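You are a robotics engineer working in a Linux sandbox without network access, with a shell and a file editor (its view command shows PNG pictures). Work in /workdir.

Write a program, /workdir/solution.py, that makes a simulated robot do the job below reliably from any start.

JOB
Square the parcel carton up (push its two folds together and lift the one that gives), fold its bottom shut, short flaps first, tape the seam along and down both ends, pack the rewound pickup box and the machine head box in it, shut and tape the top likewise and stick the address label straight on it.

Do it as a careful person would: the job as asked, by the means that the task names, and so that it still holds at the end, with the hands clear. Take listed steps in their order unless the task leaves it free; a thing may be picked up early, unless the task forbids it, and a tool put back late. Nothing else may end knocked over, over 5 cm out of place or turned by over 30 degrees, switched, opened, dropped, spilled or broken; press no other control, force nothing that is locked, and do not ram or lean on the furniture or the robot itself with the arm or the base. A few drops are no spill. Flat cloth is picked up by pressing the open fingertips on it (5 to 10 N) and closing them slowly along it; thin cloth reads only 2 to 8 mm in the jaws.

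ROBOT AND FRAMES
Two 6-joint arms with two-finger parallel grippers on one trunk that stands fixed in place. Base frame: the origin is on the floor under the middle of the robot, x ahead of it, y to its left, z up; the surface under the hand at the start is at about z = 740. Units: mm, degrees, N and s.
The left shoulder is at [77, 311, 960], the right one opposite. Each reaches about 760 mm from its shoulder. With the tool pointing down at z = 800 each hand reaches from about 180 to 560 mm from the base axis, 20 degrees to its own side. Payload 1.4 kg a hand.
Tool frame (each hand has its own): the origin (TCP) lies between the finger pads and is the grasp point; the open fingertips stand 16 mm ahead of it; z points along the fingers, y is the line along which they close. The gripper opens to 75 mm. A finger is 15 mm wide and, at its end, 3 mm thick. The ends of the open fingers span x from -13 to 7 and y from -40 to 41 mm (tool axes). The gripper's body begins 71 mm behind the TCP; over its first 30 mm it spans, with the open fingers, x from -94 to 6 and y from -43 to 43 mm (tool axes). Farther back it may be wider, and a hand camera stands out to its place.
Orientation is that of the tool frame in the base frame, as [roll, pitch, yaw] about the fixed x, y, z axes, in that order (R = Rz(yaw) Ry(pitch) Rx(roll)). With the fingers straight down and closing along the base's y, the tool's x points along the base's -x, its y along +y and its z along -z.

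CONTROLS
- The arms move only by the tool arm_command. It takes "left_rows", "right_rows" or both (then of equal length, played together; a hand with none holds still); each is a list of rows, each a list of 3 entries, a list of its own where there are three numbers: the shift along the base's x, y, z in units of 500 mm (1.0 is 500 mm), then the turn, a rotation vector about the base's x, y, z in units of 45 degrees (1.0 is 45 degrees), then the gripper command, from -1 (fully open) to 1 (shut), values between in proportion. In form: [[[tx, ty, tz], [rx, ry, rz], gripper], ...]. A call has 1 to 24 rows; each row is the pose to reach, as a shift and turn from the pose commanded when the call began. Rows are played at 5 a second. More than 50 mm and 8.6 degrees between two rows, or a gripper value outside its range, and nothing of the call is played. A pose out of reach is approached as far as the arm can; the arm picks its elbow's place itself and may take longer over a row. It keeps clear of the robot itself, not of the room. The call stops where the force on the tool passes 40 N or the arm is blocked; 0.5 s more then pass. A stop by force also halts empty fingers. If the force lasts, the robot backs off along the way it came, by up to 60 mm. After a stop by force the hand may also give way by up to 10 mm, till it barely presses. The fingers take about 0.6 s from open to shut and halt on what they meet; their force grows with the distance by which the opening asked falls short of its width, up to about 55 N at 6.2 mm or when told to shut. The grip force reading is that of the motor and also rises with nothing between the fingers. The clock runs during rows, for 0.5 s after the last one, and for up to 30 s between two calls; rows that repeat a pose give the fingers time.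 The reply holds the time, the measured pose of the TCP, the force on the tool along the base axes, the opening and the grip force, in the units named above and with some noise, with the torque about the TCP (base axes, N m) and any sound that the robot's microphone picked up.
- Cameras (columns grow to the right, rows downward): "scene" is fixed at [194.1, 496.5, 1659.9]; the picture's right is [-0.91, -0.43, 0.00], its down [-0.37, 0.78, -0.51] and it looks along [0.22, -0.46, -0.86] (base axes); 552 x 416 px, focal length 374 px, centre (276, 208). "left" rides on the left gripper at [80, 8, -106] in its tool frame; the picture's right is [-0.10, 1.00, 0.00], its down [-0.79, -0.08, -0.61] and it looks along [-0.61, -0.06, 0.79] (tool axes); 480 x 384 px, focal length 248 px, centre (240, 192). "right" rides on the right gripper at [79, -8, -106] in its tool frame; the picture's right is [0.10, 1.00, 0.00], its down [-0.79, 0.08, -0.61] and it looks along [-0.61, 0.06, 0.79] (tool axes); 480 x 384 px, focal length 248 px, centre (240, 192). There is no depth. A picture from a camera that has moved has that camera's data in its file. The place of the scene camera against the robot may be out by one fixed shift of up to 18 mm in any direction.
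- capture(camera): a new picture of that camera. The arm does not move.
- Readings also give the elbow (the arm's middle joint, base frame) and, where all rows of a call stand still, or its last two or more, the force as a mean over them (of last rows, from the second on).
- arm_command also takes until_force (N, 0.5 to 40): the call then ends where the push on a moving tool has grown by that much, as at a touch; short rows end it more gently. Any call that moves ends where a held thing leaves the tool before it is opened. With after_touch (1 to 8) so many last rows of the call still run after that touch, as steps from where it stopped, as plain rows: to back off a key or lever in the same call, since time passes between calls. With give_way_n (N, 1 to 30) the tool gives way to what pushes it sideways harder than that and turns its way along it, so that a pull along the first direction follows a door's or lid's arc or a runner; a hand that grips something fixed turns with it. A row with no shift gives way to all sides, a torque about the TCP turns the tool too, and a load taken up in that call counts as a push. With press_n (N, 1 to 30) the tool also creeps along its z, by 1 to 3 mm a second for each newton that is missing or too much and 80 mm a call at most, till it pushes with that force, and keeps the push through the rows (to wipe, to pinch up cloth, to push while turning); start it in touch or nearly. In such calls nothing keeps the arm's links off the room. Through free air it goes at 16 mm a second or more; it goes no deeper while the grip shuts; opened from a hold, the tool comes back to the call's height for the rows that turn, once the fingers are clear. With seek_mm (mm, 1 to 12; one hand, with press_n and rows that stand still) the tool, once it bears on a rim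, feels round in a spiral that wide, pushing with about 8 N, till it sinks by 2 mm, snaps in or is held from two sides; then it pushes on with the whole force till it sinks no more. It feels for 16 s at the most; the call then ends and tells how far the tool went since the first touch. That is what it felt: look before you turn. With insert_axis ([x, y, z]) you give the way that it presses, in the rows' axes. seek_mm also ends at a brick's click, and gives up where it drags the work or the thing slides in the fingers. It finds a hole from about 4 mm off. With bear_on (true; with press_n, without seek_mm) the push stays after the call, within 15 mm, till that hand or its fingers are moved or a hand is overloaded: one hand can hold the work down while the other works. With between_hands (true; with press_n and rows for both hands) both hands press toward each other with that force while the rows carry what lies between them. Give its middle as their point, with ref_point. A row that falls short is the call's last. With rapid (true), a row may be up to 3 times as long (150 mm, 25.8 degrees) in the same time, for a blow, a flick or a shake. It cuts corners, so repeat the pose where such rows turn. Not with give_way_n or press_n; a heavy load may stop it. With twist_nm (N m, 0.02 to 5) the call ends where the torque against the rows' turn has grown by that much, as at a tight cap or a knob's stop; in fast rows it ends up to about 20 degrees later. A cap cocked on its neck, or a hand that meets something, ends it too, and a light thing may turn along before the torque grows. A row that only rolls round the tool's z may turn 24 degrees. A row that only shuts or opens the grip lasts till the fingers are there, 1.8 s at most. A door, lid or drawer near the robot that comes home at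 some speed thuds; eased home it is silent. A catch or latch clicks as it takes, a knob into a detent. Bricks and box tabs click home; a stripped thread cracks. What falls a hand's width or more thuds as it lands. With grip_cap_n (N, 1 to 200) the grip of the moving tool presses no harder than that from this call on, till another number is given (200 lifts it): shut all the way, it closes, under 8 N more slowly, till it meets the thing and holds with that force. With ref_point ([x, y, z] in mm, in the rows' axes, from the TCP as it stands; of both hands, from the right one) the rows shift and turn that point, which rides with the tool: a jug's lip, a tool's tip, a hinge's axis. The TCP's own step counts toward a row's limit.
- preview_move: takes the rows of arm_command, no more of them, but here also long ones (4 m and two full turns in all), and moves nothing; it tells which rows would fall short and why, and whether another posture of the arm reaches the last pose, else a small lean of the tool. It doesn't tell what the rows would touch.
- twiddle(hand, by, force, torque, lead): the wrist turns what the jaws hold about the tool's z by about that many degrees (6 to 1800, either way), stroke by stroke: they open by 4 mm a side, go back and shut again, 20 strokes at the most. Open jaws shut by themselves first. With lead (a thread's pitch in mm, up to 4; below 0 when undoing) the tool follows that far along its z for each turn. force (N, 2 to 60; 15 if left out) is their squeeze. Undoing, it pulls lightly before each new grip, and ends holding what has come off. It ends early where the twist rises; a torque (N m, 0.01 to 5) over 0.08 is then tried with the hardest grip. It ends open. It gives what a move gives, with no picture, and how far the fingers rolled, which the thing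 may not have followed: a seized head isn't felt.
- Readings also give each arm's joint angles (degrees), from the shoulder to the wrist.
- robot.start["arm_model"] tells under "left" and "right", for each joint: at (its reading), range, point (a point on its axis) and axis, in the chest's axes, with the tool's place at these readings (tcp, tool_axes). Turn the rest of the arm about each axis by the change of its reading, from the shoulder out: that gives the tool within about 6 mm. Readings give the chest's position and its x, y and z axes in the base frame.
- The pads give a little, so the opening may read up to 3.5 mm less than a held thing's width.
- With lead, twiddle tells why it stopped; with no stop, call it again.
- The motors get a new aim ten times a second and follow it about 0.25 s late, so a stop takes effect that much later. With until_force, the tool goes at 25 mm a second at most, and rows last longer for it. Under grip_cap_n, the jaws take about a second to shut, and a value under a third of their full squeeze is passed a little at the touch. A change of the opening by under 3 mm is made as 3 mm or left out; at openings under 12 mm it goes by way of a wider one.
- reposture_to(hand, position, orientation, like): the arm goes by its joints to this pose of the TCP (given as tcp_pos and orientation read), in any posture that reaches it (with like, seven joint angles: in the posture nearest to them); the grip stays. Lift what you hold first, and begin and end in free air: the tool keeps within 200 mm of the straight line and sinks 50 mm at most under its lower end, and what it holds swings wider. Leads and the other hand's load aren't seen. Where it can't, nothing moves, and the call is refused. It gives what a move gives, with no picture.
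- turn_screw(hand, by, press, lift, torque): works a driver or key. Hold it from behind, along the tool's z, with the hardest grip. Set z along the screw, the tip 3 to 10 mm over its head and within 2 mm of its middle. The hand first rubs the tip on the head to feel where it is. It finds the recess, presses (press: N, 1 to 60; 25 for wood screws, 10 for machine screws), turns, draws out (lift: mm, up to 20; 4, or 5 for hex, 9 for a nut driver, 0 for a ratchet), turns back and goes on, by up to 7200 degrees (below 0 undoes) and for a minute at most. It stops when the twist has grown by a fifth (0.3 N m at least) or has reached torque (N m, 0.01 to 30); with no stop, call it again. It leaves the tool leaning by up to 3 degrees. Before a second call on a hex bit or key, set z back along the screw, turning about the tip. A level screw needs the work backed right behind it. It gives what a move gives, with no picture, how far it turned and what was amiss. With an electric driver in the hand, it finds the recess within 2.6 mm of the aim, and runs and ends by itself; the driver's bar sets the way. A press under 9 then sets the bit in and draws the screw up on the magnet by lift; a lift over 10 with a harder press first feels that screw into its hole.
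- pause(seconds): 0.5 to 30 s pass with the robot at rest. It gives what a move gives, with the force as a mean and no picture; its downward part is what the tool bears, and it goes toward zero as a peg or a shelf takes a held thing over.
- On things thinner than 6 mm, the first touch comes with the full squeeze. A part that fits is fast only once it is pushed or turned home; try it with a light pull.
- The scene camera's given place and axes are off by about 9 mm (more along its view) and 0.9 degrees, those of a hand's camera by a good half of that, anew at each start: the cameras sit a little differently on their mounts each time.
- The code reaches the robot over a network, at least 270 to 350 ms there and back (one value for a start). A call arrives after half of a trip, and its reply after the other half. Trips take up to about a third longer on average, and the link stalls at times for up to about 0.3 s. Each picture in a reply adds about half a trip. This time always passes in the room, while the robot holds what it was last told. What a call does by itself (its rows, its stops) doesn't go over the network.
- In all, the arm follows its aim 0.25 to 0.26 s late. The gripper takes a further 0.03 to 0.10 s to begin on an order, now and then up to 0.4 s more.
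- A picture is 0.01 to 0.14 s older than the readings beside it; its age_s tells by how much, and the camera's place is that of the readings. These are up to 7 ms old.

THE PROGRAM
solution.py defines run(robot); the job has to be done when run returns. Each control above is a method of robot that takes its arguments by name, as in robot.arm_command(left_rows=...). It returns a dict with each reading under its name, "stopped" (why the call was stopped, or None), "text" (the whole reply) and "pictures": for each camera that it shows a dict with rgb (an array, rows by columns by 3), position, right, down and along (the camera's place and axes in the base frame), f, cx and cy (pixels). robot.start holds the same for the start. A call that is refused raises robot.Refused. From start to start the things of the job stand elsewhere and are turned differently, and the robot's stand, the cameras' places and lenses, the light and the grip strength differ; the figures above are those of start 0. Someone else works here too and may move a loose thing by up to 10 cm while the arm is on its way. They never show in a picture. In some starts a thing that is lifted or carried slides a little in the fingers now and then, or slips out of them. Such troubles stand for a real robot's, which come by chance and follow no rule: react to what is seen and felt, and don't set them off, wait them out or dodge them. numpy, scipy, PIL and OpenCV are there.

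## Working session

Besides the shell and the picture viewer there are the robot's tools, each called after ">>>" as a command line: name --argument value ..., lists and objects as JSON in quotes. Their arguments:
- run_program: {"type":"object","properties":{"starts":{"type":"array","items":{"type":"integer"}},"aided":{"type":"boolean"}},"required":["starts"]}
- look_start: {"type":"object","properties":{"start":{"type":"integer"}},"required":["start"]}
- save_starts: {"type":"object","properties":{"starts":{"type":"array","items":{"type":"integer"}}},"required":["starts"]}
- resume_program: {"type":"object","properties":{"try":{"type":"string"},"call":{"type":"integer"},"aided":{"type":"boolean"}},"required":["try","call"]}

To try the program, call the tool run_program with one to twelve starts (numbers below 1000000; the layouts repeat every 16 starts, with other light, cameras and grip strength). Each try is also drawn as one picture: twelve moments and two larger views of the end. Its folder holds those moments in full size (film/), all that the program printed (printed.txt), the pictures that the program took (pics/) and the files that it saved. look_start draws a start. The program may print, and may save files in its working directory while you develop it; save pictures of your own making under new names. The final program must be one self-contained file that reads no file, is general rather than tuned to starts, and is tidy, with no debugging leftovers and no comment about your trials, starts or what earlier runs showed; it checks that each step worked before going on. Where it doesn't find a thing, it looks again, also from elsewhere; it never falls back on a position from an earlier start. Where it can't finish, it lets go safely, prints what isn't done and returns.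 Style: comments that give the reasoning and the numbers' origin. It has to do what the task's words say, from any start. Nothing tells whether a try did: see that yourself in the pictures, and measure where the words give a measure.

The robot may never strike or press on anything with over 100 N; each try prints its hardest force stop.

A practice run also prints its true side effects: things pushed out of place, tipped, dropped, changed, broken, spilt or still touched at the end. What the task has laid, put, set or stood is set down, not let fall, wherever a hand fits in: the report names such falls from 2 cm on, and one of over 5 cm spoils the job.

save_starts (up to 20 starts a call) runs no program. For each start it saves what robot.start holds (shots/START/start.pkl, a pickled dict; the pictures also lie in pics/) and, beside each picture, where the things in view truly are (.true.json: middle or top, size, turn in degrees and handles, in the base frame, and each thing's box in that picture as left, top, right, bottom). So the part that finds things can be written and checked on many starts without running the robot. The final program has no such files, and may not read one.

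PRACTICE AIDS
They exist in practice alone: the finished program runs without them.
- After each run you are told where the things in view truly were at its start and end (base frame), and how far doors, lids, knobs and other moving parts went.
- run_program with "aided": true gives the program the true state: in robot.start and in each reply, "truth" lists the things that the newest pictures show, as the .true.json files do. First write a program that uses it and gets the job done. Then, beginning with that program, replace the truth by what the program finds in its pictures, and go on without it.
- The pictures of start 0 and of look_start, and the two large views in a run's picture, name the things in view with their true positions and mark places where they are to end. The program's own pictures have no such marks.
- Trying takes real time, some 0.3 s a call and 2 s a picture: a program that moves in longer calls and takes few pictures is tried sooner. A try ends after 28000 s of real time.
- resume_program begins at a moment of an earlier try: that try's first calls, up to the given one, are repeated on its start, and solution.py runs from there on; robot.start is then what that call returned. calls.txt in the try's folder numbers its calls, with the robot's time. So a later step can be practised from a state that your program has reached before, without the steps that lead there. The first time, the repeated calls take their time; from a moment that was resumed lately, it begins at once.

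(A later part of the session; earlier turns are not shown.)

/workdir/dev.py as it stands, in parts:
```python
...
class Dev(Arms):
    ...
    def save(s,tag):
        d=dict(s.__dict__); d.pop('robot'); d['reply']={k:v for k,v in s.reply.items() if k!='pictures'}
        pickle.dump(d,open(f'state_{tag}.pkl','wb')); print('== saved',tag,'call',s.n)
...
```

```bash
cd /workdir; sed -n 286,690p job.py
```

```text
            level = Way(self.carton.pinch('far', -5, *option[:3]).p, ways[0].R, 75, FREE)
            return [backed(level, 55), level, *ways, ways[-1]._replace(p=ways[-1].p + forward * 15 + Z * 25)]

        def cost(along, skew, sign, raised_by, bent):
            return abs(along) / 8 + abs(skew) / 15 + raised_by / 5 + bent / 3

        options = grid((-25, 0, 25), range(-45, 46, 15), (1, -1), (20, 32, 44), (0, 8, 16))
        touched = [[self.carton.flap_box('far', 0)]] * 2 + [[]] * 6
        for _ in range(2):
            easy = [stand(*option) for option in options if option[3] < 40]
            away = self.carton.at(0, -HALF[1] + 12, HALF[2] + FLAP), -self.carton.R[:, 2] * 45
            if (self.rate('right', easy, self.room('carton'), touched).max() > 9 or self.carton.c[0] > 430
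                    or self.push_plan(*away, rated=True) < 3):
                break
            self.push(*away)
            self.carton = self.carton._replace(c=self.carton.c - self.carton.R[:, 2] * 45)
            self.find('carton')
            touched = [[self.carton.flap_box('far', 0)]] * 2 + [[]] * 6
        option = self.plan('right', stand, options, self.room('carton'), touched, cost)
        self.go('right', stand(*option)[0])
        self.confirm('carton', 'right')
        if not self.carton:
            return
        before, level, first = stand(*option)[:3]
        self.move('right', before, level, first._replace(opening=75), step=12)
        self.pinch('right')
        self.note('pinched')
        self.load['right'] = 2.0, V(0, 0, 0)
        self.move('right', *standing_up(*option, tilts=range(5, 71, 5)), step=15)
        self.note('hanging')
        self.load['right'] = 0.0, V(0, 0, 0)
        self.move('right', *standing_up(*option, tilts=(74, 78, 82)), step=8)
        # Where the hanging edge has landed isn't known: go on forward and down till the hand sinks no more.
        lowest = standing_up(*option)[-1].p[2]
        for _ in range(14):
            height, way = self.pose('right')[0][2], self.want['right']
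            p = way.p + forward * 13
            p[2] = max(p[2] - 12, height - 15)
            self.move('right', Way(p), step=6)
            self.note('landing')
            if height - self.pose('right')[0][2] < 3 and height < lowest + 28:
                break
        self.move('right', Way(self.pose('right')[0] - forward * 10))
        # Folding the short flaps will turn it back by some degrees.
        goal = self.on_spot()._replace(R=Rz(self.seam + 3)).pinch('far', option[4], *option[:3])
        self.drag(goal._replace(p=goal.p - forward * 15))
        self.pinched = {'far'}
        self.find('carton')

    def pinch(self, hand):
        """Shuts the jaws on a flap; the pads give, so its 3.5 mm read as about 2."""
        self.grip(hand, 0)
        if not .9 < self.opening(hand) < 9:
            raise Trouble(f'the {hand} hand has missed the flap')

    def on_spot(self):
        return self.carton._replace(c=self.spot + Z * self.carton.foot, R=Rz(self.seam))

    def drag(self, goal):
        """Slides the carton by the pinched flap, lifted a little so that it can't tip, and lets go."""
        here = self.want['right']
        goal = Way(V(*goal.p[:2], here.p[2]), goal.R, 0, FREE)
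        lift = wrench(Z * 1.5 + unit(goal.p - here.p) * .7)
        self.move('right', *[raised(way, 6)._replace(push=lift) for way in (here, goal)], goal, goal, step=10, turn=3)
        self.note('dragged')
        self.grip('right', 50)
        self.move('right', raised(self.want['right'], 25), backed(raised(self.want['right'], 25), 25), step=20)
        self.carton = self.on_spot()
        self.things['carton'] = [self.carton.block()]

    def off_spot(self, mm, degrees):
        """Whether the carton stands too far off for the arms. Two drags in a row will do."""
        turn = azimuth(self.carton.R[:, 0]) - azimuth(BASE['left'] - self.carton.c) - 1
        return ((np.linalg.norm(self.carton.c - self.on_spot().c) > mm or abs(turn) > degrees)
                and self.done[-2:] != ['bring_to_spot'] * 2)

    def bring_to_spot(self):
        def dragging(side, skew, sign):
            ways = [carton.pinch(side, self.flaps[side], 0, skew, sign) for carton in (self.carton, self.on_spot())]
            return [raised(ways[0], 45, 60), *ways, raised(ways[1], 45, 60)]

        option = self.plan('right', dragging, grid(('near', 'far'), range(-45, 46, 15), (1, -1)), self.room('carton'),
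                           cost=lambda side, skew, sign: abs(skew) / 15 + max(self.flaps[side] - 15, 0))
        self.go('right', dragging(*option)[0])
        self.confirm('carton', 'right')
        self.move('right', *[way._replace(opening=60) for way in dragging(*option)[:2]], step=15)
        self.pinch('right')
        self.pinched.add(option[0])
        self.drag(dragging(*option)[2])
        self.find('carton')

    def swing(self, az):
        """Turns the carton to the right on the table: pushed at its left end, it pivots on the right one."""
        def swinging(skew, tilt, roll):
            pivot, contact = self.carton.top(-105, 0), self.carton.top(92, HALF[1] + CARD / 2 + 3, -22)
            return [at_tip(pivot + Rz(angle) @ (contact - pivot), tool(az - 80 + skew, tilt, roll))
                    for angle in np.linspace(7, az - azimuth(self.carton.R[:, 0]), 5)]

        option = self.plan('right', swinging, grid((-30, 0, 30), (20, 30, 40), (-90, 0, 90)), self.room('carton'),
                           [[self.carton.block(CARD)]] + [[]] * 4, lambda skew, tilt, roll: abs(skew) / 10 + abs(tilt - 30) / 5)
        self.park('left', self.carton.c, ways=swinging(*option))
        self.go('right', raised(swinging(*option)[0], 40))
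        self.confirm('carton', 'right')
        ways, carton = swinging(*option), self.carton
        self.move('right', raised(ways[0], 40), *ways, step=9)
        self.move('right', backed(ways[-2], 10), raised(ways[-2], 50), step=20)
        self.carton = carton._replace(c=carton.at(-105, 0, 0) + heading(az) * 105, R=Rz(az))
        self.things['carton'] = grown([self.carton.block(CARD)], 10)
        self.find('carton')

    def roll_over(self):
        """Lays the carton on its far wall. It hangs from two pads on its end walls, near the upper
        near edge, and turns between them by its own weight. Only the pads grip on card, not the
        fingers' backs, so each hand is open and bears with the inner edge of its lower fingertip."""
        pivot, last_az = V(0, HALF[1] + CARD / 2 - 22, ON_BOTTOM - 1 - 36), 102
        edge, arm = self.spot - heading(last_az - 90) * 70, pivot + V(0, HALF[1] + CARD / 2, ON_FLAPS)
        self.upright = ON_FLAPS

        def course():
            start, az, high = self.carton.at(*pivot), azimuth(self.carton.R[:, 0]), TABLE + np.linalg.norm(arm) + 18
            landing = [edge + Rz(last_az) @ exp(X * angle) @ arm for angle in (52, 62, 72, 81, 90)]
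            return [(start, az), (start + Z * 25, az), (V(*start[:2], high) + heading(az - 90) * 30, az),
                    (V(*landing[0][:2], high), last_az), *[(p, last_az) for p in landing[1:]]]

        def pad(hand, option, station, gap=0, newtons=0, lift=0):
            (swing, roll), (p, az) = option, station
            out = heading(az) * (1 if hand == 'left' else -1)
            R = exp(heading(az) * swing) @ tool(azimuth(-out), 48, roll)
            return at_tip(p + out * (HALF[0] + CARD / 2 + gap), R, Z * lift - out * newtons, 75,
                          V(0, 37.5 * np.sign(R[:, 1] @ out), 16))

        grips, stations = {}, course()
        for hand in HANDS:
            def rolling(*option):
                return [pad(hand, option, stations[0], 25), *[pad(hand, option, s) for s in stations[::2]],
                        pad(hand, option, stations[-1], 25)]

            grips[hand] = self.plan(hand, rolling, grid(range(-50, 21, 10), (90, -90)), self.room('carton'),
                                    cost=lambda swing, roll: abs(swing + 15) / 10)
            self.go(hand, pad(hand, grips[hand], stations[0], 25))
        self.confirm('carton', *HANDS)
        stations = course()

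        def both(*stages, step=10):
            self.move_both(*[[pad(h, grips[h], *stage) for stage in stages] for h in HANDS], step=step, turn=3)

        both((stations[0], 0, 0), (stations[0], 0, 7), step=7)
        self.note('squeezed')
        both(*[(s, 0, 7, 1.3) for s in stations[1:3]], step=7)
        self.note('lifted')
        both((stations[3], 0, 7, 1.3))
        self.note('carried')
        both(*[(s, 0, 7, .5) for s in stations[4:]], ((stations[-1][0] - Z * 5, last_az), 0, 7), step=8)
        self.note('laid')
        both((stations[-1], 0, 0), (stations[-1], 25, 0), ((stations[-1][0] + Z * 40, last_az), 35, 0), step=15)
        self.carton = tipped(edge + heading(last_az - 90) * (ON_FLAPS + ON_BOTTOM), last_az, 0, ON_BOTTOM,
                             -self.carton.skew)
        self.flaps, self.creased = dict.fromkeys(SIDES, 0), set()
        self.allow_for_carton()
        self.find('carton')

    # ------------------------------------------------------------ folding shut

    def card(self, *skip):
        """The standing carton's walls and flaps."""
        return self.carton.walls() + [self.carton.flap_box(side, angle)
                                      for side, angle in self.flaps.items() if side not in skip]

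    def bending(self, side, angle, along, skew, sign, moment):
        """Turns a long flap in a pinch, with the crease's moment (N m), and holds the carton down by its hinge."""
        way, (hinge, F) = self.carton.pinch(side, angle, along, skew, sign), self.carton.flap(side, 0)
        force = -Z * 3 if angle > 0 else -Z * 7 + F[:, 1] * moment / .16
        return way._replace(push=wrench(force, hinge + self.carton.R[:, 0] * along * .8 - way.p)
                            + np.r_[0, 0, 0, F[:, 0] * moment])

    def flare(self, side):
        """A long flap that leans in by 2.5 degrees stops the short ones dead, so one that has been
        pinched is bent outward. It springs back to about a third."""
        def flaring(*option):
            ways = [self.carton.pinch(side, angle, *option) for angle in (self.flaps[side], -26, -10)]
            return [backed(ways[0], 50, 50), *ways, backed(ways[-1], 50, 45)]

        hand = 'left' if side == 'far' else 'right'
        options = grid((75,), range(-75, -29, 15), (1, -1)) if side == 'far' else grid((0, -50), range(-45, 46, 15), (1, -1))
        self.things['carton'] = self.card()
        option = self.plan(hand, flaring, options, self.room('carton') + self.arm(OTHER[hand]), self.card(side))
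        self.go(hand, flaring(*option)[0])
        self.confirm('carton', hand)
        self.move(hand, *[way._replace(opening=50) for way in flaring(*option)[:2]], step=15)
        self.pinch(hand)
        self.move(hand, *[self.bending(side, angle, *option, moment) for angle, moment in
                          [(self.flaps[side], 0), (-10, -.2), (-18, -.24), (-26, -.26)]], step=8, turn=4)
        self.note('flared')
        self.move(hand, self.bending(side, -10, *option, 0), turn=6)
        self.let_go(hand)
        self.flaps[side], self.things['carton'] = -8, self.card()
        self.pinched.discard(side)
        self.find('carton')

    def fold_far(self):
        """Pushes the far flap shut with the left fingertip while the right hand holds the carton. The tip
        slides on card, so it pushes along the flap's normal, and never gets far ahead of the flap."""
        carton, first = self.carton, self.flaps['far']
        hinge, inward = carton.flap('far', 0)[0], carton.R[:, 1]

        def way(option, angle, newtons=0):
            az, tilt, roll, rise = option
            R = tool(azimuth(inward) + az, tilt * (1 - rise * np.clip(angle / 90, 0, 1)), roll)
            return at_tip(hinge + carton.flap('far', angle)[1] @ V(0, 3, 60) + carton.R[:, 0] * 60, R,
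                          -carton.flap('far', max(angle - 10, 0))[1][:, 1] * newtons)

        angles = np.linspace(first - 24, 90, 5)

        def folding(*option):
            return [way(option, angle) for angle in angles]

        options = grid(range(-90, 91, 15), (30, 40, 50, 60), range(-150, 181, 30), (0, .3, .6))
        touched = [self.card('far') + [carton.flap_box('far', max(angle, first))] for angle in angles]
        option = self.plan('left', folding, options, self.room('carton') + self.arm('right'), touched,
                           lambda *option: np.linalg.norm(log(way(option, 90).R @ self.straddle(0, 0, 18).R.T)) / 20)
        self.things['carton'] = self.card()
        self.go('left', way(option, first - 24))
        self.against('left', [way(option, first - 8), way(option, first + 4, 3), way(option, first + 14, 5)])
        newtons, angle = 5, first
        while newtons < 10:
            tip = self.pose('left')[0] + self.pose('left')[1] @ TIP - hinge - self.error('right')[0] * V(1, 1, 0)
            before, angle = angle, np.degrees(np.arctan2(tip @ inward, tip[2])) + 3
            self.note(f'closing far {angle:.0f} {newtons}')
            if angle > 76:
                break
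            newtons += angle < before + 7
            self.against('left', [way(option, min(angle + 20, 90), newtons)], step=6)
        else:
            raise Trouble('the far flap does not fold')
        self.against('left', [way(option, 90, 6)], step=6)
        self.flaps['far'] = 90
        self.note('folded far')

    def flap_way(self, side, option, angle, tilt, by_tip, force=0 * Z):
        """The right hand on a flap: with its tip on the face, or with the sloping back of its fingers on the edge."""
        extra, yaw, lean, off = option
        (hinge, F), inward = self.carton.flap(side, angle), -self.carton.R @ SIDES[side]
        R = exp(inward * lean) @ tool(azimuth(inward) + yaw, tilt + extra)
        point, radius = (V(0, 0, 16), by_tip) if by_tip else (V(-26, 0, -11), FLAP)
        return at_tip(hinge + F @ V(off, 2, radius), R, inward * force[0] + Z * force[2], tip=point)

    def fold_short(self, side):
        """A level push on a flap slides or shears the open carton, and a fingertip slips on a steep one.
        So the back of the fingers bears down on the flap's edge, which also holds the carton to the table,
        and then rolls onto its tip. Bent on to 124 degrees, the flap stays at 68."""
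        # Angle of the flap, tilt of the hand, the tip's distance from the hinge; level and downward force.
        stages = [(0, -14, 0, 0, 0), (5, -14, 0, 2, 5.5), (15, -14, 0, 1.4, 5.3), (28, -18, 0, .7, 5),
                  (45, -27, 0, .3, 4.5), (62, -36, 0, 0, 4.5), (80, -38, 0, 0, 5.5), (88, -34, 46, 0, 5.5),
                  (98, -26, 52, 0, 5.5), (110, -16, 57, -.3, 5.2), (124, -8, 60, -.6, 5)]

        def ways(option, stages):
            return [self.flap_way(side, option, *stage[:3], V(stage[3], 0, -stage[4])) for stage in stages]

        def folding(*option):
            return [raised(ways(option, stages[:1])[0], 25), *ways(option, stages[::2])]

        options = grid((-6, 0, 6), (-24, -12, 0, 12), range(-30, 31, 6), range(-30, 31, 10))
        option = self.plan('right', folding, options, self.room('carton') + self.arm('left'),
                           [self.carton.flap_box(other, self.flaps[other]) for other in ('near', 'far')],
                           lambda extra, yaw, lean, off: abs(extra) / 3 + abs(yaw) / 8 + abs(lean) / 10 + abs(off) / 15)
        self.things['carton'] = self.card()
        self.go('right', folding(*option)[0])
        self.confirm('carton', 'right')
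        rest = [stage for stage in stages if stage[0] >= self.flaps[side] - 12]
        first = ways(option, rest)[0]._replace(push=FREE)
        self.move('right', raised(first, 25), first, *ways(option, rest[:-4]), step=7, turn=4)
        self.note('folding 80')
        self.move('right', *ways(option, rest[-4:]), step=7, turn=4)
        self.note('folded ' + side)
        if np.linalg.norm(self.error('right')[0]) < 14:
            self.creased.add(side)
        back = ways(option, [(106, -8, 60, 0, 0), (90, -8, 60, 0, 0)])
        self.move('right', *back, raised(back[-1], 70), step=15)
        self.flaps[side] = 65
        self.things['carton'] = self.card()
        self.find('carton')
        if self.flaps[side] < 50:
            self.pinched = {other for other in ('near', 'far') if self.flaps[other] > -3}

    def fold_near(self):
        """Like a short flap, with a crease half as long again. The far flap ends the first go at 60 degrees."""
        by_edge = [(0, -8, 0, 0, 0), (5, -8, 0, 4, 8), (15, -8, 0, 3.2, 8), (28, -10, 0, 2, 7.5), (44, -14, 0, 1.3, 6),
                   (60, -18, 0, .8, 5.5)]
        by_tip = [(28, 14, 64, 0, 0), (40, 14, 64, 1.6, 1.6), (54, 16, 63, 2.2, 3.4), (70, 20, 61, 1.5, 4.6),
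                  (90, 26, 58, .3, 6)]

        def ways(option, stages):
            return [self.flap_way('near', option, *stage[:3], V(stage[3], 0, -stage[4])) for stage in stages]

        def folding(*option):
            return [raised(ways(option, by_edge[:1])[0], 25), *ways(option, by_edge[1::2] + by_tip[::2])]

        options = grid((0, 6, 12), (-15, 0, 15), range(-30, 31, 6), range(-80, 11, 10))
        left = self.arm('left', self.want['left'], self.straddle(0), self.straddle(0, 0, 18))
        option = self.plan('right', folding, options, self.room('carton') + left,
                           [self.carton.flap_box('far', self.flaps['far'])],
                           lambda extra, yaw, lean, off: extra / 3 + abs(yaw) / 8 + abs(lean) / 6 + abs(off + 30) / 15)
        self.things['carton'] = self.card()
        self.go('right', folding(*option)[0])
        self.against('right', ways(option, by_edge), step=7)
        self.note('folding 60')
        start = ways(option, by_tip)[0]
        self.against('right', [raised(self.want['right'], 8), raised(self.want['right'], 45), raised(start, 25), start], step=15)
        self.note('folding 28')
        self.against('right', ways(option, by_tip[:3]), step=6)
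        self.note('folding 54')
        self.against('right', ways(option, by_tip[3:]), step=6)
        self.flaps['near'] = 90
        self.note('folded near')

    def let_go(self, hand):
        self.move(hand, Way(push=FREE))
        self.grip(hand, 45)
        self.move(hand, backed(self.want[hand], 60), step=15)

    def shut(self):
        try:
            self.fold_long()
        except Trouble:
            # Once they are let go, the flaps spring up again.
            self.flaps = {side: min(angle, 75 if SIDES[side][0] else 25) for side, angle in self.flaps.items()}
            self.creased = set() if self.setbacks else self.creased
            raise

    def fold_long(self):
        """Folds the long flaps over the short ones; ends with the left hand across the seam."""
        # The carton slides at 1 N, so the left hand holds it by the far flap's corner.
        def corner(skew, sign):
            ways = [self.carton.pinch('far', angle, 88, skew, sign) for angle in (self.flaps['far'], 45)]
            return [backed(ways[0], 55, 50), *ways]

        option = self.plan('left', corner, grid((-55, -65, -75), (1, -1)), self.room('carton'),
                           [self.carton.flap_box('near', 0)], lambda skew, sign: abs(skew + 65) / 5)
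        self.go('left', corner(*option)[0])
        self.confirm('carton', 'left')
        carton, t = self.carton, self.carton.R[:, 0]
        self.move('left', *[way._replace(opening=50) for way in corner(*option)[:2]], step=15)
        self.pinch('left')
        self.move('left', Way(push=wrench(-Z * 3)))
        self.note('corner')

        # A long flap jams on short ones that stand up. The finger's fin is long enough to hold
        # both down, till the far flap has come over them.
        def fin(yaw, lean, off, up, newtons=0):
            along = Rz(yaw) @ t
            R = exp(-along * lean) @ tool(azimuth(along), 42, 180)
            p = carton.at(0, off, HALF[2] - 2 + up) + along * 57 - R @ V(-7, 0, 16)
            return Way(p, R, 0, wrench(-Z * newtons, R @ V(-50, 0, -22)))

        def flattening(*option):
            return [fin(*option, up) for up in (75, 40, -4)]

        touched = [carton.flap_box('near', 0), carton.flap_box('far', 40)]
        fins = self.plan('right', flattening, grid(range(-24, 13, 6), range(0, 31, 5), range(-8, 25, 4)),
                         self.room('carton') + self.arm('left'), touched, lambda yaw, lean, off: abs(yaw) / 8 + lean / 8)
        self.go('right', fin(*fins, 75))
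        self.move('right', fin(*fins, 40), fin(*fins, -4, 4), step=10)
        self.note('flattened')

        def turned(angle, moment):
            return self.bending('far', angle, 88, *option, moment)

        self.move('left', *[turned(angle, .22) for angle in (10, 20, 32, 42)], step=8, turn=4)
        self.move('right', fin(*fins[:2], fins[2] + 5, 20), fin(*fins[:2], fins[2] + 10, 75), step=15)
        self.move('left', turned(45, .25), turn=4)
        self.flaps.update(left=86, right=86, far=45)
        self.note('latched')

        self.fold_near()
        press = self.want['right']
        self.move_both([turned(45, 0)._replace(push=FREE), turned(25, 0)._replace(push=FREE)],
                       [press._replace(push=wrench(-Z * 11, press.R @ TIP))], turn=5)
        self.flaps['far'] = 25
        self.let_go('left')
        self.fold_far()

        # A finger that slid over the seam would catch on the near flap's edge, so it comes down from above.
        self.move_both([self.straddle(6, 0, 18, opening) for opening in (0, 14, 22, 30, 38, 44, 50, 50)]
                       + [self.straddle(7), self.straddle(16)], [self.want['right']], step=4, turn=5)
        self.move('right', Way(push=FREE))
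        self.move('right', backed(raised(self.want['right'], 30), 40), step=20)
        self.note('shut')
        if self.error('left')[0][2] > 9 or np.linalg.norm(self.error('left')[0]) > 16:
            raise Trouble('the long flaps are not down')
        self.flaps = dict.fromkeys(SIDES, 90)
        self.things['carton'], self.holding, self.seam_held = [carton.block(CARD)], True, False

    # ------------------------------------------------------------ the tape gun

    def gun_way(self, gun, force=0 * Z):
        hand = within(gun, self.hold)
        return Way(*hand, 0, wrench(force, gun.p - hand.p))

    def held_gun(self):
        return within(Pose(*self.pose('right')), inverse(self.hold))

    def take_gun(self, grip):
        self.go('right', backed(Way(*within(self.gun, grip), 60), 60))
        self.confirm('gun', 'right')
        way = Way(*within(self.gun, grip), 60)
```

```bash
cd /workdir; sed -n 690,1010p job.py
```

```text
        way = Way(*within(self.gun, grip), 60)
        self.move('right', backed(way, 60), backed(way, -3), step=15)
        self.settle('right')
        self.grip('right', 0)
        hold = within(inverse(self.gun), Pose(*self.pose('right')))
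        self.hold = Pose(V(hold.p[0], grip.p[1], hold.p[2]), grip.R)
        self.carry('right', 'gun', 22, GUN_BALLS, GUN_WEIGHT, GUN_MIDDLE)
        self.gun_home, self.sag = self.gun_home or self.gun, 0
        self.shift('right', Z * 35, step=10)
        self.note('gun taken')

    def carry(self, hand, name, width, balls, newtons, middle):
        """Checks the grip, and from now on allows for the thing's size and weight."""
        if not -6 < self.opening(hand) - width < 5:
            self.lost.add(name)
            raise Trouble(f'the {hand} hand has missed the {name}')
        self.held[hand], self.load[hand] = name, (newtons, (middle - self.hold.p) @ self.hold.R)
        self.carries[hand] = (balls[:, :3] - self.hold.p) @ self.hold.R, balls[:, 3]
        self.things.pop(name, None)
        self.landmarks.pop(name, None)

    def unload(self, hand, pose):
        """Takes note that what the hand has carried now lies here."""
        name = self.held[hand]
        self.held[hand], self.load[hand], self.carries[hand] = None, (0.0, 0 * Z), None
        self.put(name, *pose.p[:2], azimuth(pose.R[:, 0]))
        del self.landmarks[name]

    def put_gun(self, gun):
        way = self.gun_way(gun)
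        self.go('right', raised(way, 35))
        self.move('right', raised(way, 8), raised(way, -2), step=7)
        self.unload('right', gun)
        self.move('right', way, way)
        self.grip('right', 60)
        self.move('right', backed(way, 65, 60), step=20)
        self.look_at('gun', 'right')
        self.note('gun put')

    def rate_gun(self, grip, *places):
        ways = [Way(*within(gun, grip), 60) for gun in places]
        return self.rate('right', [ways + [backed(way, 60) for way in ways]], self.room('gun'))[0]

    def move_gun(self, goal):
        self.take_gun(max([*CARRYING, TAPING], key=lambda grip: min(self.rate_gun(grip, self.gun, goal), 15)))
        self.put_gun(goal)

    def turn_gun(self):
        """The wrist can hold the gun to the seam only with the camera toward its nose, and can't
        take it like that as it lies. So the gun is first turned to lie across the arm."""
        carrying = next((grip for grip in CARRYING if ik('right', *within(self.gun, grip))[1] > 16), CARRYING[-1])
        handle, flat = within(self.gun, carrying).p, self.best_pushes('gun')[2]
        spare = [Box(self.spot, Rz(self.seam), (227, 157, 400)),
                 Box(flat.p + flat.R @ V(243, 0, 0), flat.R, (80, 200, 400))]

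        def laid(dx, dy, yaw):
            return Pose(handle + V(dx, dy, 0) - Rz(yaw) @ carrying.p, Rz(yaw))

        def turning(*option):
            return [Way(*within(laid(*option), grip), 60) for grip in (carrying, TAPING)]

        def cost(dx, dy, yaw):
            gun = laid(dx, dy, yaw)
            balls = gun.p + GUN_BALLS[:, :3] @ gun.R.T
            return (np.hypot(dx, dy) / 40 + max(20 - clearance(balls, GUN_BALLS[:, 3], self.room('gun'), 0), 0) * 2
                    + max(80 - clearance(balls, GUN_BALLS[:, 3], spare, 0), 0)
                    + max(self.edge + 15 - balls[0, 0], 0))

        options = grid(range(-100, 61, 20), range(-220, 61, 20), range(-20, 91, 10))
        self.gun_rest = laid(*self.plan('right', turning, options, self.room('gun'), cost=cost))
        self.take_gun(carrying)
        self.put_gun(self.gun_rest)

    def straddle(self, newtons, up=0, lean=0, opening=50):
        """The left hand, open, on both long flaps; when it leans, on the far one alone."""
        R = exp(self.carton.R[:, 0] * lean) @ tool(azimuth(-self.carton.R[:, 0]), 42)
        tip = V(0, -opening / 2 * np.sign(R[:, 1] @ self.carton.R[:, 1]), 16)
        way = at_tip(self.carton.top(60, -21, up), R, -Z * newtons, opening, tip)
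        return way if lean else way._replace(push=wrench(-Z * newtons, R @ TIP))

    def tape(self):
        """Takes the gun, lays a strip and puts the gun down. A strip that breaks off is laid anew."""
        if not self.held['right']:
            self.take_gun(TAPING)
        if self.seam_held:
            self.go('right', self.gun_way(taping(self.carton, -170, 40, 80)))
            self.find('carton', ['left'])
            self.go('left', self.straddle(0, 35))
            self.move('left', self.straddle(0), self.straddle(16), step=10)
        self.stretch = .1
        try:
            self.lay_strip()
        except Trouble:
            self.leave_seam()
            raise
        self.stretch, self.holding = .06, False
        self.taped += 1
        self.put_gun(self.gun_rest)

    def check_strip(self):
        """Where the tape doesn't show, a second strip is laid over the first."""
        self.find('carton')
        if min(self.strip_contrast(hand) for hand in HANDS) < .08 and self.relaid < 3:
            self.relaid, self.taped, self.holding = self.relaid + 1, self.taped - 1, True
            for hand in HANDS:
                self.park(hand, self.carton.c)
        self.checked = self.taped

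    def leave_seam(self):
        """Drawn well away, the tape tears off."""
        gun = self.held_gun()
        along = (gun.p - self.carton.c) @ self.carton.R[:, 0]
        if self.opening('right') > 10:
            away = self.carton.R[:, 0] * np.sign(along) * 30 * (abs(along) > 105)
            self.move('right', Way(self.pose('right')[0] + away, push=FREE), step=15)
        if self.seam_held:
            self.move('left', Way(push=FREE))
            self.move('left', raised(self.want['left'], 30), step=15)
            self.park('left', self.carton.c)
        if self.opening('right') > 10:
            self.shift('right', Z * max((self.carton.top(0, 0, 90) - gun.p)[2], 0), step=20)

    def lay_strip(self):
        """Up the right end, along the seam and down the left end, while the left hand holds the carton.
        The tape sticks under 5 N, and tears if the roller skips some 30 mm."""
        self.look_at('carton', 'left')
        carton, t = self.carton, self.carton.R[:, 0]
        side, end = cross(Z, t), HALF[0] + CARD / 2 + ROLLER
        aim = Z * self.sag

        def at(along, up, tilt, force=0 * Z):
            gun = taping(carton, along, up, tilt)
            return self.gun_way(Pose(gun.p + aim, gun.R), force)

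        def place():
            return (self.held_gun().p - aim - carton.top(0, 0)) @ carton.R

        def roll(*ways, astray=32):
            stopped = self.against('right', ways)
            self.note('roll', place(), self.exerted('right', -self.hold.p @ self.hold.R) @ carton.R)
            wanted = within(Pose(*self.want['right'][:2]), inverse(self.hold)).p
            if stopped or np.linalg.norm(self.held_gun().p - wanted) > astray or np.linalg.norm(aim) > 50:
                raise Trouble('the roller has left the seam')

        def align():
            aside = self.tape_aside(self.held_gun())
            if aside is not None:
                aim[:] -= side * ((aside + aim) @ side)

        self.go('right', at(-end - 30, -55, 80))
        align()
        self.sounds = []
        roll(at(-end - 15, -55, 80))
        roll(at(-end, -55, 80), at(-end, -55, 80, t * 6.5))
        wall = t * (place()[0] + end)
        aim += wall
        roll(at(-end, -32, 80, t * 6.5 + Z))
        self.heard('snap')  # half way down a wall the tape may break off and start anew, on the bottom strip's end
        roll(at(-end, -18, 80, t * 6.5 + Z))
        if not self.heard('rip'):
            raise Trouble('the tape does not stick')
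        # The roller may bear down only once it is over the corner.
        roll(at(-end, -8, 79, t * 5 + Z), at(-end, 3, 78, t * 3 + Z), astray=55)
        while place()[0] < -end + 11:
            roll(at(-end + 6, ROLLER + 2, 76, t * 2), at(-end + 12, ROLLER + 1, 75, t * 1.5), astray=55)
            aim += (t + Z) * 3 * (place()[0] < -end + 11)
        roll(at(-end + 15, ROLLER, 74, t - Z * 2), at(-end + 15, ROLLER, 74, t - Z * 6))
        aim += Z * (place()[2] - ROLLER) - wall * .7
        self.sag = np.clip(aim[2], -20, 20)  # the gun may have tipped in the jaws
        roll(at(-75, ROLLER, 72, t - Z * 5.5), at(-40, ROLLER, 70, t - Z * 5.5))
        if not self.heard('rip'):
            raise Trouble('the tape does not stick')
        align()

        # The tape now holds the flaps, and the left hand makes way: it holds the carton down beside the seam.
        self.seam_held = True
        ahead = [at(along, up, tilt, force) for along, up, tilt, force in
                 [(-40, ROLLER, 70, -Z * 5), (20, ROLLER, 60, -Z * 5), (70, ROLLER, 48, -Z * 5), (100, ROLLER, 42, -Z * 4),
                  (end + 6, ROLLER, 41, t - Z * 4), (end, -55, 37, -t * 6), (end + 30, -58, 70, 0 * Z)]]
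        guns = [box for way in ahead for box in gun_boxes(within(Pose(*way[:2]), inverse(self.hold)))]

        def pressing(along, off, az, tilt, roll):
            return [at_tip(carton.top(along, -off, up), tool(az, tilt, roll), -Z * 16 * (not up)) for up in (30, 0)]

        options = grid((0, 25, 50), (58,), range(-135, -59, 15), (35, 45, 55, 65), range(-120, 61, 30))
        option = self.plan('left', pressing, options, self.room('carton') + guns + grown(self.arm('right', *ahead), 8),
                           [carton.block(CARD)], lambda along, off, az, tilt, roll: along / 8 + tilt / 20, then=ahead)
        above, press = pressing(*option)
        self.move('left', Way(push=FREE))
        self.move('left', raised(self.want['left'], 30), step=15)
        self.go('left', above)
        self.move('left', press._replace(push=FREE), press, step=10)
        self.note('held down')

        roll(*[at(along, ROLLER, tilt, t - Z * 5.5) for along, tilt in [(0, 64), (40, 55), (75, 47)]])
        roll(at(90, ROLLER, 43, t - Z * 4))
        # The far corner is felt for: there the roller drops, on an arc about the wrist. Pressed to
        # the wall before it touches, it would swing back up on that arc.
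        aim += Z * (place()[2] - ROLLER)
        for along in np.arange(97, end + 30, 6):
            roll(*[at(along, ROLLER, 41, t - Z * 4)] * 2, astray=55)
            if place()[2] < ROLLER - 6:
                break
        aim += t * (along - 2 - (end - ROLLER))
        roll(at(end + 10, -13, 39), at(end - 2, -13, 38))
        for newtons in 1.5, 3, 6:
            roll(at(end - 2 * (newtons < 2), -13, 37, -t * newtons))
            aim += t * (place()[0] - end) - Z * max(place()[2] + 13, 0)
        roll(at(end, -32, 37, -t * 6 - Z))
        torn = self.heard('snap')
        roll(at(end, -44, 37, -t * 6 - Z), at(end, -52, 37, -t * 6), at(end, -52, 37, -t * 6))
        self.heard('snap')
        # Raising the handle brings the blade down on the tape.
        for tilt in 46, 53, 60, 68:
            roll(at(end, -52, tilt, -t * 6))
            if self.heard('snap'):
                break
        roll(at(end, -52, tilt), at(end + 40, -52, tilt))
        if torn:
            raise Trouble('the tape has torn')
        self.move('left', Way(push=FREE))
        self.move('left', above, step=15)
        self.park('left', carton.c)
        self.move('right', at(end + 40, 60, tilt), at(0, 80, 75), step=25)
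        self.note('taped')

    # ------------------------------------------------------------ packing

    def take_box(self, hand, name, grip):
        self.go(hand, self.taking(hand, self.goods[name], grip)[0])
        self.confirm(name, hand)
        self.move(hand, *self.taking(hand, self.goods[name], grip)[:2], step=12)
        self.settle(hand)
        self.grip(hand, GOODS[name][1] - 8)
        self.hold = box_grip(*grip[:4])  # a box that is taken aslant comes straight in the jaws
        corners = np.array(grid((-.5, .5), (-.5, .5), (-1, 0), (0,))) * (*GOODS[name], 0)
        self.carry(hand, name, GOODS[name][1], corners, BOX_WEIGHT, corners.mean(0)[:3])
        self.move(hand, Way(self.taking(hand, self.goods[name], grip)[2].p), step=15)
        self.note('box taken')

    def put_box(self, hand, course, opening=75):
        """Lowers the box till it is felt to stand. Friction alone keeps the hand up to 5 mm off its aim."""
        ways = [Way(*within(box, self.hold), self.want[hand].opening, FREE) for box in course]
        way = ways[-1]
        self.go(hand, ways[0])
        try:
            self.move(hand, *ways[:-1], raised(way, 20), step=18)
            for depth in 13, 24, 35:
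                self.move(hand, raised(way, -depth), step=6)
                self.note('box down')
                if self.error(hand)[0][2] > 8:
                    break
        except Trouble as trouble:  # where the arm is stiff, the touch itself stops it
            self.troubled(trouble)
        # It may have slid by 20 mm in the fingers; the other box is 35 mm high.
        height = self.pose(hand)[0][2] - way.p[2]
        if abs(height) > 26:
            self.move(hand, *[w for w in ways[:0:-1] if w.p[2] > way.p[2] + max(height, 0)], ways[0], step=15)
            raise Trouble(f'the {self.held[hand]} does not come to stand')
        self.unload(hand, course[-1])
        self.move(hand, *[raised(way, min(height, 0) - 4)] * 2)
        self.grip(hand, opening)
        self.move(hand, raised(way, 30, opening), step=10)
        self.move(hand, *[w._replace(opening=opening) for w in ways[-2::-1]], step=20)
        self.note('box put')

    def taking(self, hand, box, grip):
        """Over the box, at it, and lifted. Upward the reach gets shorter, so the hand draws in a little."""
        way = Way(*within(box, box_grip(*grip)), 75)
        inward = unit((BASE[hand] - way.p) * V(1, 1, 0))
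        return [backed(way, 36), way, way._replace(p=way.p + Z * 28 + inward * 4)]

    def rate_taking(self, name, hand, grip, places=None):
        paths = [self.taking(hand, box, grip) for box in places or [self.goods[name]]]
        return np.minimum(self.rate(hand, paths, self.room(name, 'board'), self.things['board']), 20)

    def packing_course(self, name, hold, end, tip):
        """The box on its way in. The hand, 194 mm long with its camera, must keep between
        the short flaps; it may lean toward the middle, off the long wall."""
        size, (P, radii) = GOODS[name], hand_points('right', 60)
        x = (hold.p + P @ hold.R.T)[:, 0]
        middle = (max(size[0] / 2, (x + radii).max()) + min(-size[0] / 2, (x - radii).min())) / 2
        return [Pose(self.carton.at(-middle * cos(end), self.beside * k, size[2] + CARD + 5 - HALF[2] + up),
                     self.carton.R @ exp(X * tip * k) @ Rz(end))
                for up, k in [(184, .3), (125, .45), (62, 1), (0, 1)]]

    def pack(self):
        """Puts in the box that is easier to take. The first one, tipped, comes to lie at the far wall."""
        tips = range(-24, 25 if self.packed else -7, 4)
        boxes, turns = self.room('carton', *GOODS), grid((0, 180), tips)

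        def card():
            """A flap that leans in gives way to the hand."""
            return self.carton.walls() + [self.carton.flap_box(side, min(angle, 0)) for side, angle in self.flaps.items()]

        def packing(name, hold, *turn):
            return [Way(*within(box, hold), 60) for box in self.packing_course(name, hold, *turn)]

        def ease(name, hand, grip):
            return max((self.rate_taking(name, hand, (*grip, aslant))[0] - abs(aslant) / 3, aslant)
                       for aslant in (0, -10, 10))

        def packers(name):
            """The hands and grips that have about the most room in the carton, with that room."""
            room = {(hand, grip): self.rate(hand, [packing(name, box_grip(*grip), *turn) for turn in turns], boxes, card()).max()
                    for hand, grip in grid(HANDS, PACKING_GRIPS)}
            return {packer: score for packer, score in room.items() if score > min(max(room.values()), 6) - 3}

        self.things['carton'] = self.card()
        rooms = {name: packers(name) for name in reversed(GOODS) if name not in self.packed}
        eases = {name: max(ease(name, *packer)[0] for packer in room) for name, room in rooms.items()}
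        name = max(rooms, key=lambda name: (name in self.fetched, min(eases[name], 12)))
        just_fetched = self.done[-1] == 'pack' and name in self.fetched
        if eases[name] < (0 if just_fetched else 9) or self.setbacks % 3 == 2 and not just_fetched:
            self.fetched.add(name)
            return self.bring_near(name, rooms[name])
        hand, grip = max(rooms[name], key=lambda packer: min(ease(name, *packer)[0], 15) + min(rooms[name][packer], 10) - packer[1][0] / 10)
        _, hold, end, tip = self.plan(hand, packing, [(name, box_grip(*grip), *turn) for turn in turns], boxes, card())
        score, aslant = ease(name, hand, grip)
        self.planned(hand, ease, (*grip, aslant), score)
        self.park(OTHER[hand], self.carton.c, self.goods[name].p,
```

```bash
cd /workdir; ls runs/103_start193 runs/103_start193/pics | head -150; cat runs/103_start193/calls.txt | awk 'NR>0' | grep -n "" | sed -n '1,3p'
```

```text
runs/103_start193:
calls.txt
film
film.png
pics
printed.txt
solution.py

runs/103_start193/pics:
000_left.json
000_left.png
000_right.json
000_right.png
000_scene.json
000_scene.png
006_scene.json
006_scene.png
015_left.json
015_left.png
020_left.json
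020_left.png
026_right.json
026_right.png
033_right.json
033_right.png
037_scene.json
037_scene.png
038_right.json
038_right.png
049_scene.json
049_scene.png
050_right.json
050_right.png
058_scene.json
058_scene.png
059_right.json
059_right.png
068_scene.json
068_scene.png
077_scene.json
077_scene.png
078_left.json
078_left.png
079_right.json
079_right.png
115_scene.json
115_scene.png
120_scene.json
120_scene.png
121_right.json
121_right.png
146_scene.json
146_scene.png
149_scene.json
149_scene.png
150_left.json
150_left.png
163_scene.json
163_scene.png
167_scene.json
167_scene.png
168_right.json
168_right.png
177_scene.json
177_scene.png
181_scene.json
181_scene.png
182_right.json
182_right.png
192_scene.json
192_scene.png
195_scene.json
195_scene.png
196_left.json
196_left.png
234_scene.json
234_scene.png
235_right.json
235_right.png
239_scene.json
239_scene.png
240_left.json
240_left.png
243_left.json
243_left.png
253_left.json
253_left.png
285_scene.json
285_scene.png
289_scene.json
289_scene.png
290_left.json
290_left.png
293_left.json
293_left.png
302_left.json
302_left.png
335_scene.json
335_scene.png
339_scene.json
339_scene.png
340_left.json
340_left.png
343_left.json
343_left.png
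352_left.json
352_left.png
386_scene.json
386_scene.png
390_scene.json
390_scene.png
391_left.json
391_left.png
393_left.json
393_left.png
402_left.json
402_left.png
440_scene.json
440_scene.png
444_scene.json
444_scene.png
445_left.json
445_left.png
447_left.json
447_left.png
456_left.json
456_left.png
490_scene.json
490_scene.png
494_scene.json
494_scene.png
495_left.json
495_left.png
497_left.json
497_left.png
506_left.json
506_left.png
544_scene.json
544_scene.png
548_scene.json
548_scene.png
549_left.json
549_left.png
551_left.json
551_left.png
560_left.json
560_left.png
599_scene.json
599_scene.png
600_right.json
1:1 0.2 s preview_move
2:2 1.9 s arm_command
3:3 2.3 s preview_move
```

View /workdir/runs/103_start193/film.png

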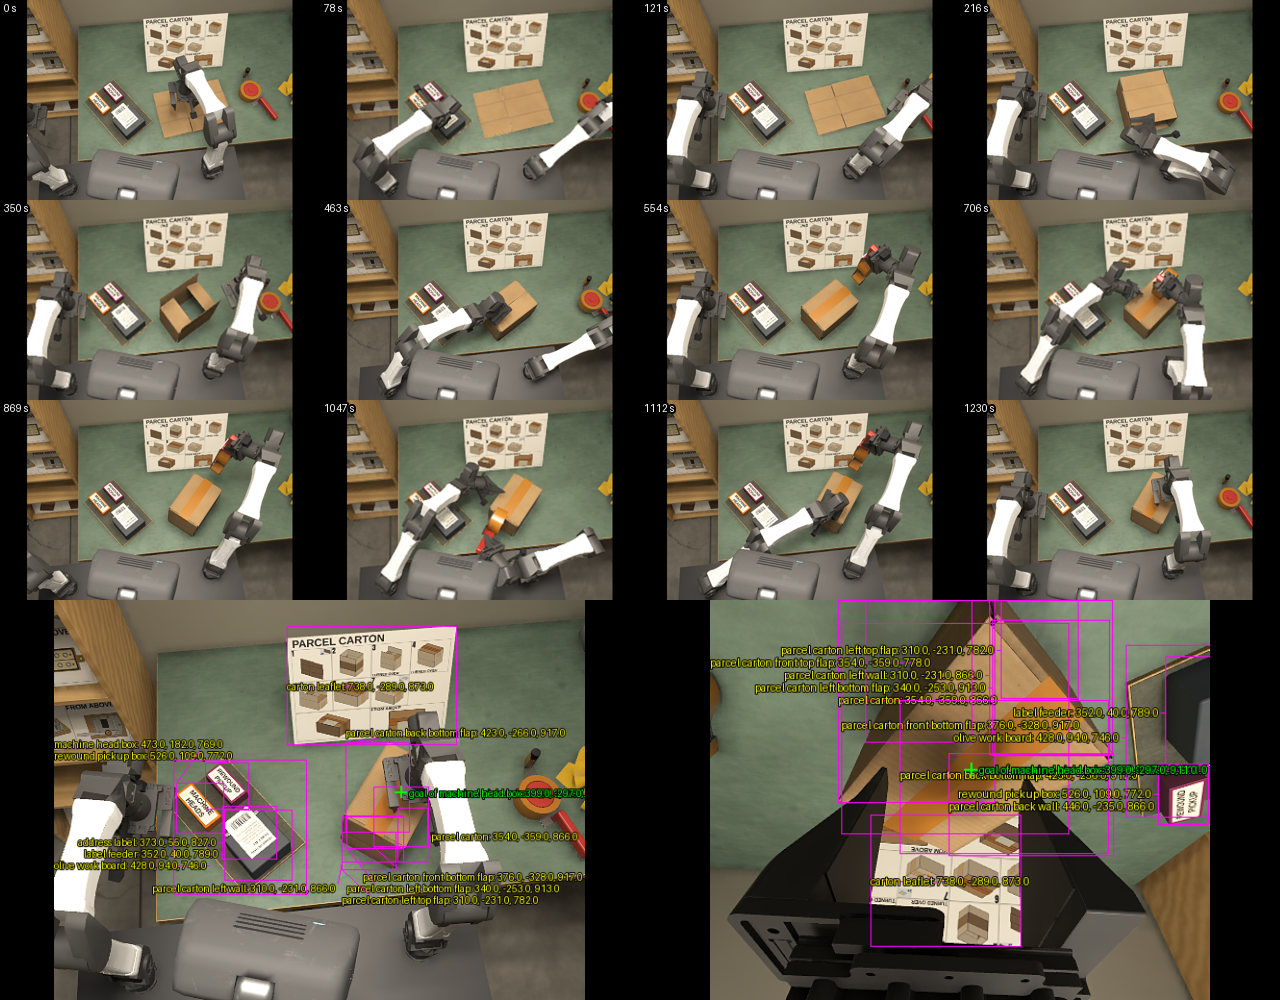

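```bash
cd /workdir; sed -n 230,345p runs/103_start193/calls.txt | tr '\n' ';'; python - <<'E'
from PIL import Image
import glob
fs=['234_scene','235_right','239_scene','240_left','243_left','253_left','285_scene','289_scene','290_left','293_left','302_left','335_scene']
W=Image.new('RGB',(552*4,416*3))
for i,f in enumerate(fs):
    W.paste(Image.open(f'runs/103_start193/pics/{f}.png').convert('RGB'),(552*(i%4),416*(i//4)))
W.save('v/a.png')
E
```

```text
230 516.2 s arm_command;231 518.6 s arm_command;232 519.7 s arm_command;233 521.0 s arm_command;234 522.2 s arm_command;235 523.6 s arm_command;236 525.9 s arm_command;237 527.1 s arm_command;238 527.5 s preview_move;239 533.2 s arm_command;240 534.9 s arm_command;241 536.7 s arm_command;242 537.8 s arm_command;243 543.9 s arm_command;244 549.8 s arm_command;245 552.2 s arm_command;246 552.7 s preview_move;247 553.7 s arm_command;248 554.1 s capture;249 560.4 s arm_command;250 561.7 s arm_command;251 564.8 s arm_command;252 565.1 s capture;253 565.7 s capture;254 572.3 s arm_command;255 573.7 s arm_command;256 574.1 s capture;257 575.5 s arm_command;258 577.4 s arm_command;259 579.1 s arm_command;260 580.4 s arm_command;261 582.0 s arm_command;262 583.9 s arm_command;263 585.4 s arm_command;264 588.5 s arm_command;265 588.8 s capture;266 589.9 s preview_move;267 592.2 s arm_command;268 593.4 s arm_command;269 598.3 s arm_command;270 601.2 s arm_command;271 606.9 s arm_command;272 608.0 s arm_command;273 609.9 s arm_command;274 611.3 s arm_command;275 612.6 s arm_command;276 613.8 s arm_command;277 615.1 s arm_command;278 617.4 s arm_command;279 618.4 s arm_command;280 619.6 s arm_command;281 620.9 s arm_command;282 622.5 s arm_command;283 624.0 s arm_command;284 626.3 s arm_command;285 627.6 s arm_command;286 627.9 s preview_move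;287 633.6 s arm_command;288 636.5 s arm_command;289 638.4 s arm_command;290 639.4 s arm_command;291 645.7 s arm_command;292 651.4 s arm_command;293 654.5 s arm_command;294 654.9 s preview_move;295 657.0 s arm_command;296 657.4 s capture;297 663.7 s arm_command;298 666.5 s arm_command;299 669.6 s arm_command;300 670.0 s capture;301 670.5 s capture;302 677.0 s arm_command;303 678.7 s arm_command;304 679.0 s capture;305 680.5 s arm_command;306 682.4 s arm_command;307 684.0 s arm_command;308 685.4 s arm_command;309 687.0 s arm_command;310 688.9 s arm_command;311 690.4 s arm_command;312 693.5 s arm_command;313 693.9 s capture;314 695.0 s preview_move;315 697.4 s arm_command;316 698.6 s arm_command;317 703.4 s arm_command;318 706.2 s arm_command;319 712.0 s arm_command;320 713.0 s arm_command;321 714.7 s arm_command;322 716.1 s arm_command;323 717.4 s arm_command;324 718.7 s arm_command;325 720.0 s arm_command;326 722.2 s arm_command;327 723.2 s arm_command;328 724.5 s arm_command;329 726.4 s arm_command;330 727.5 s reposture_to;331 728.6 s reposture_to;332 729.7 s arm_command;333 730.8 s arm_command;334 732.0 s arm_command;335 732.4 s preview_move;336 738.2 s arm_command;337 742.5 s arm_command;338 744.2 s arm_command;339 745.3 s arm_command;340 746.5 s arm_command;341 753.7 s arm_command;342 759.3 s arm_command;343 759.7 s preview_move;344 761.8 s arm_command;345 762.2 s capture;
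```

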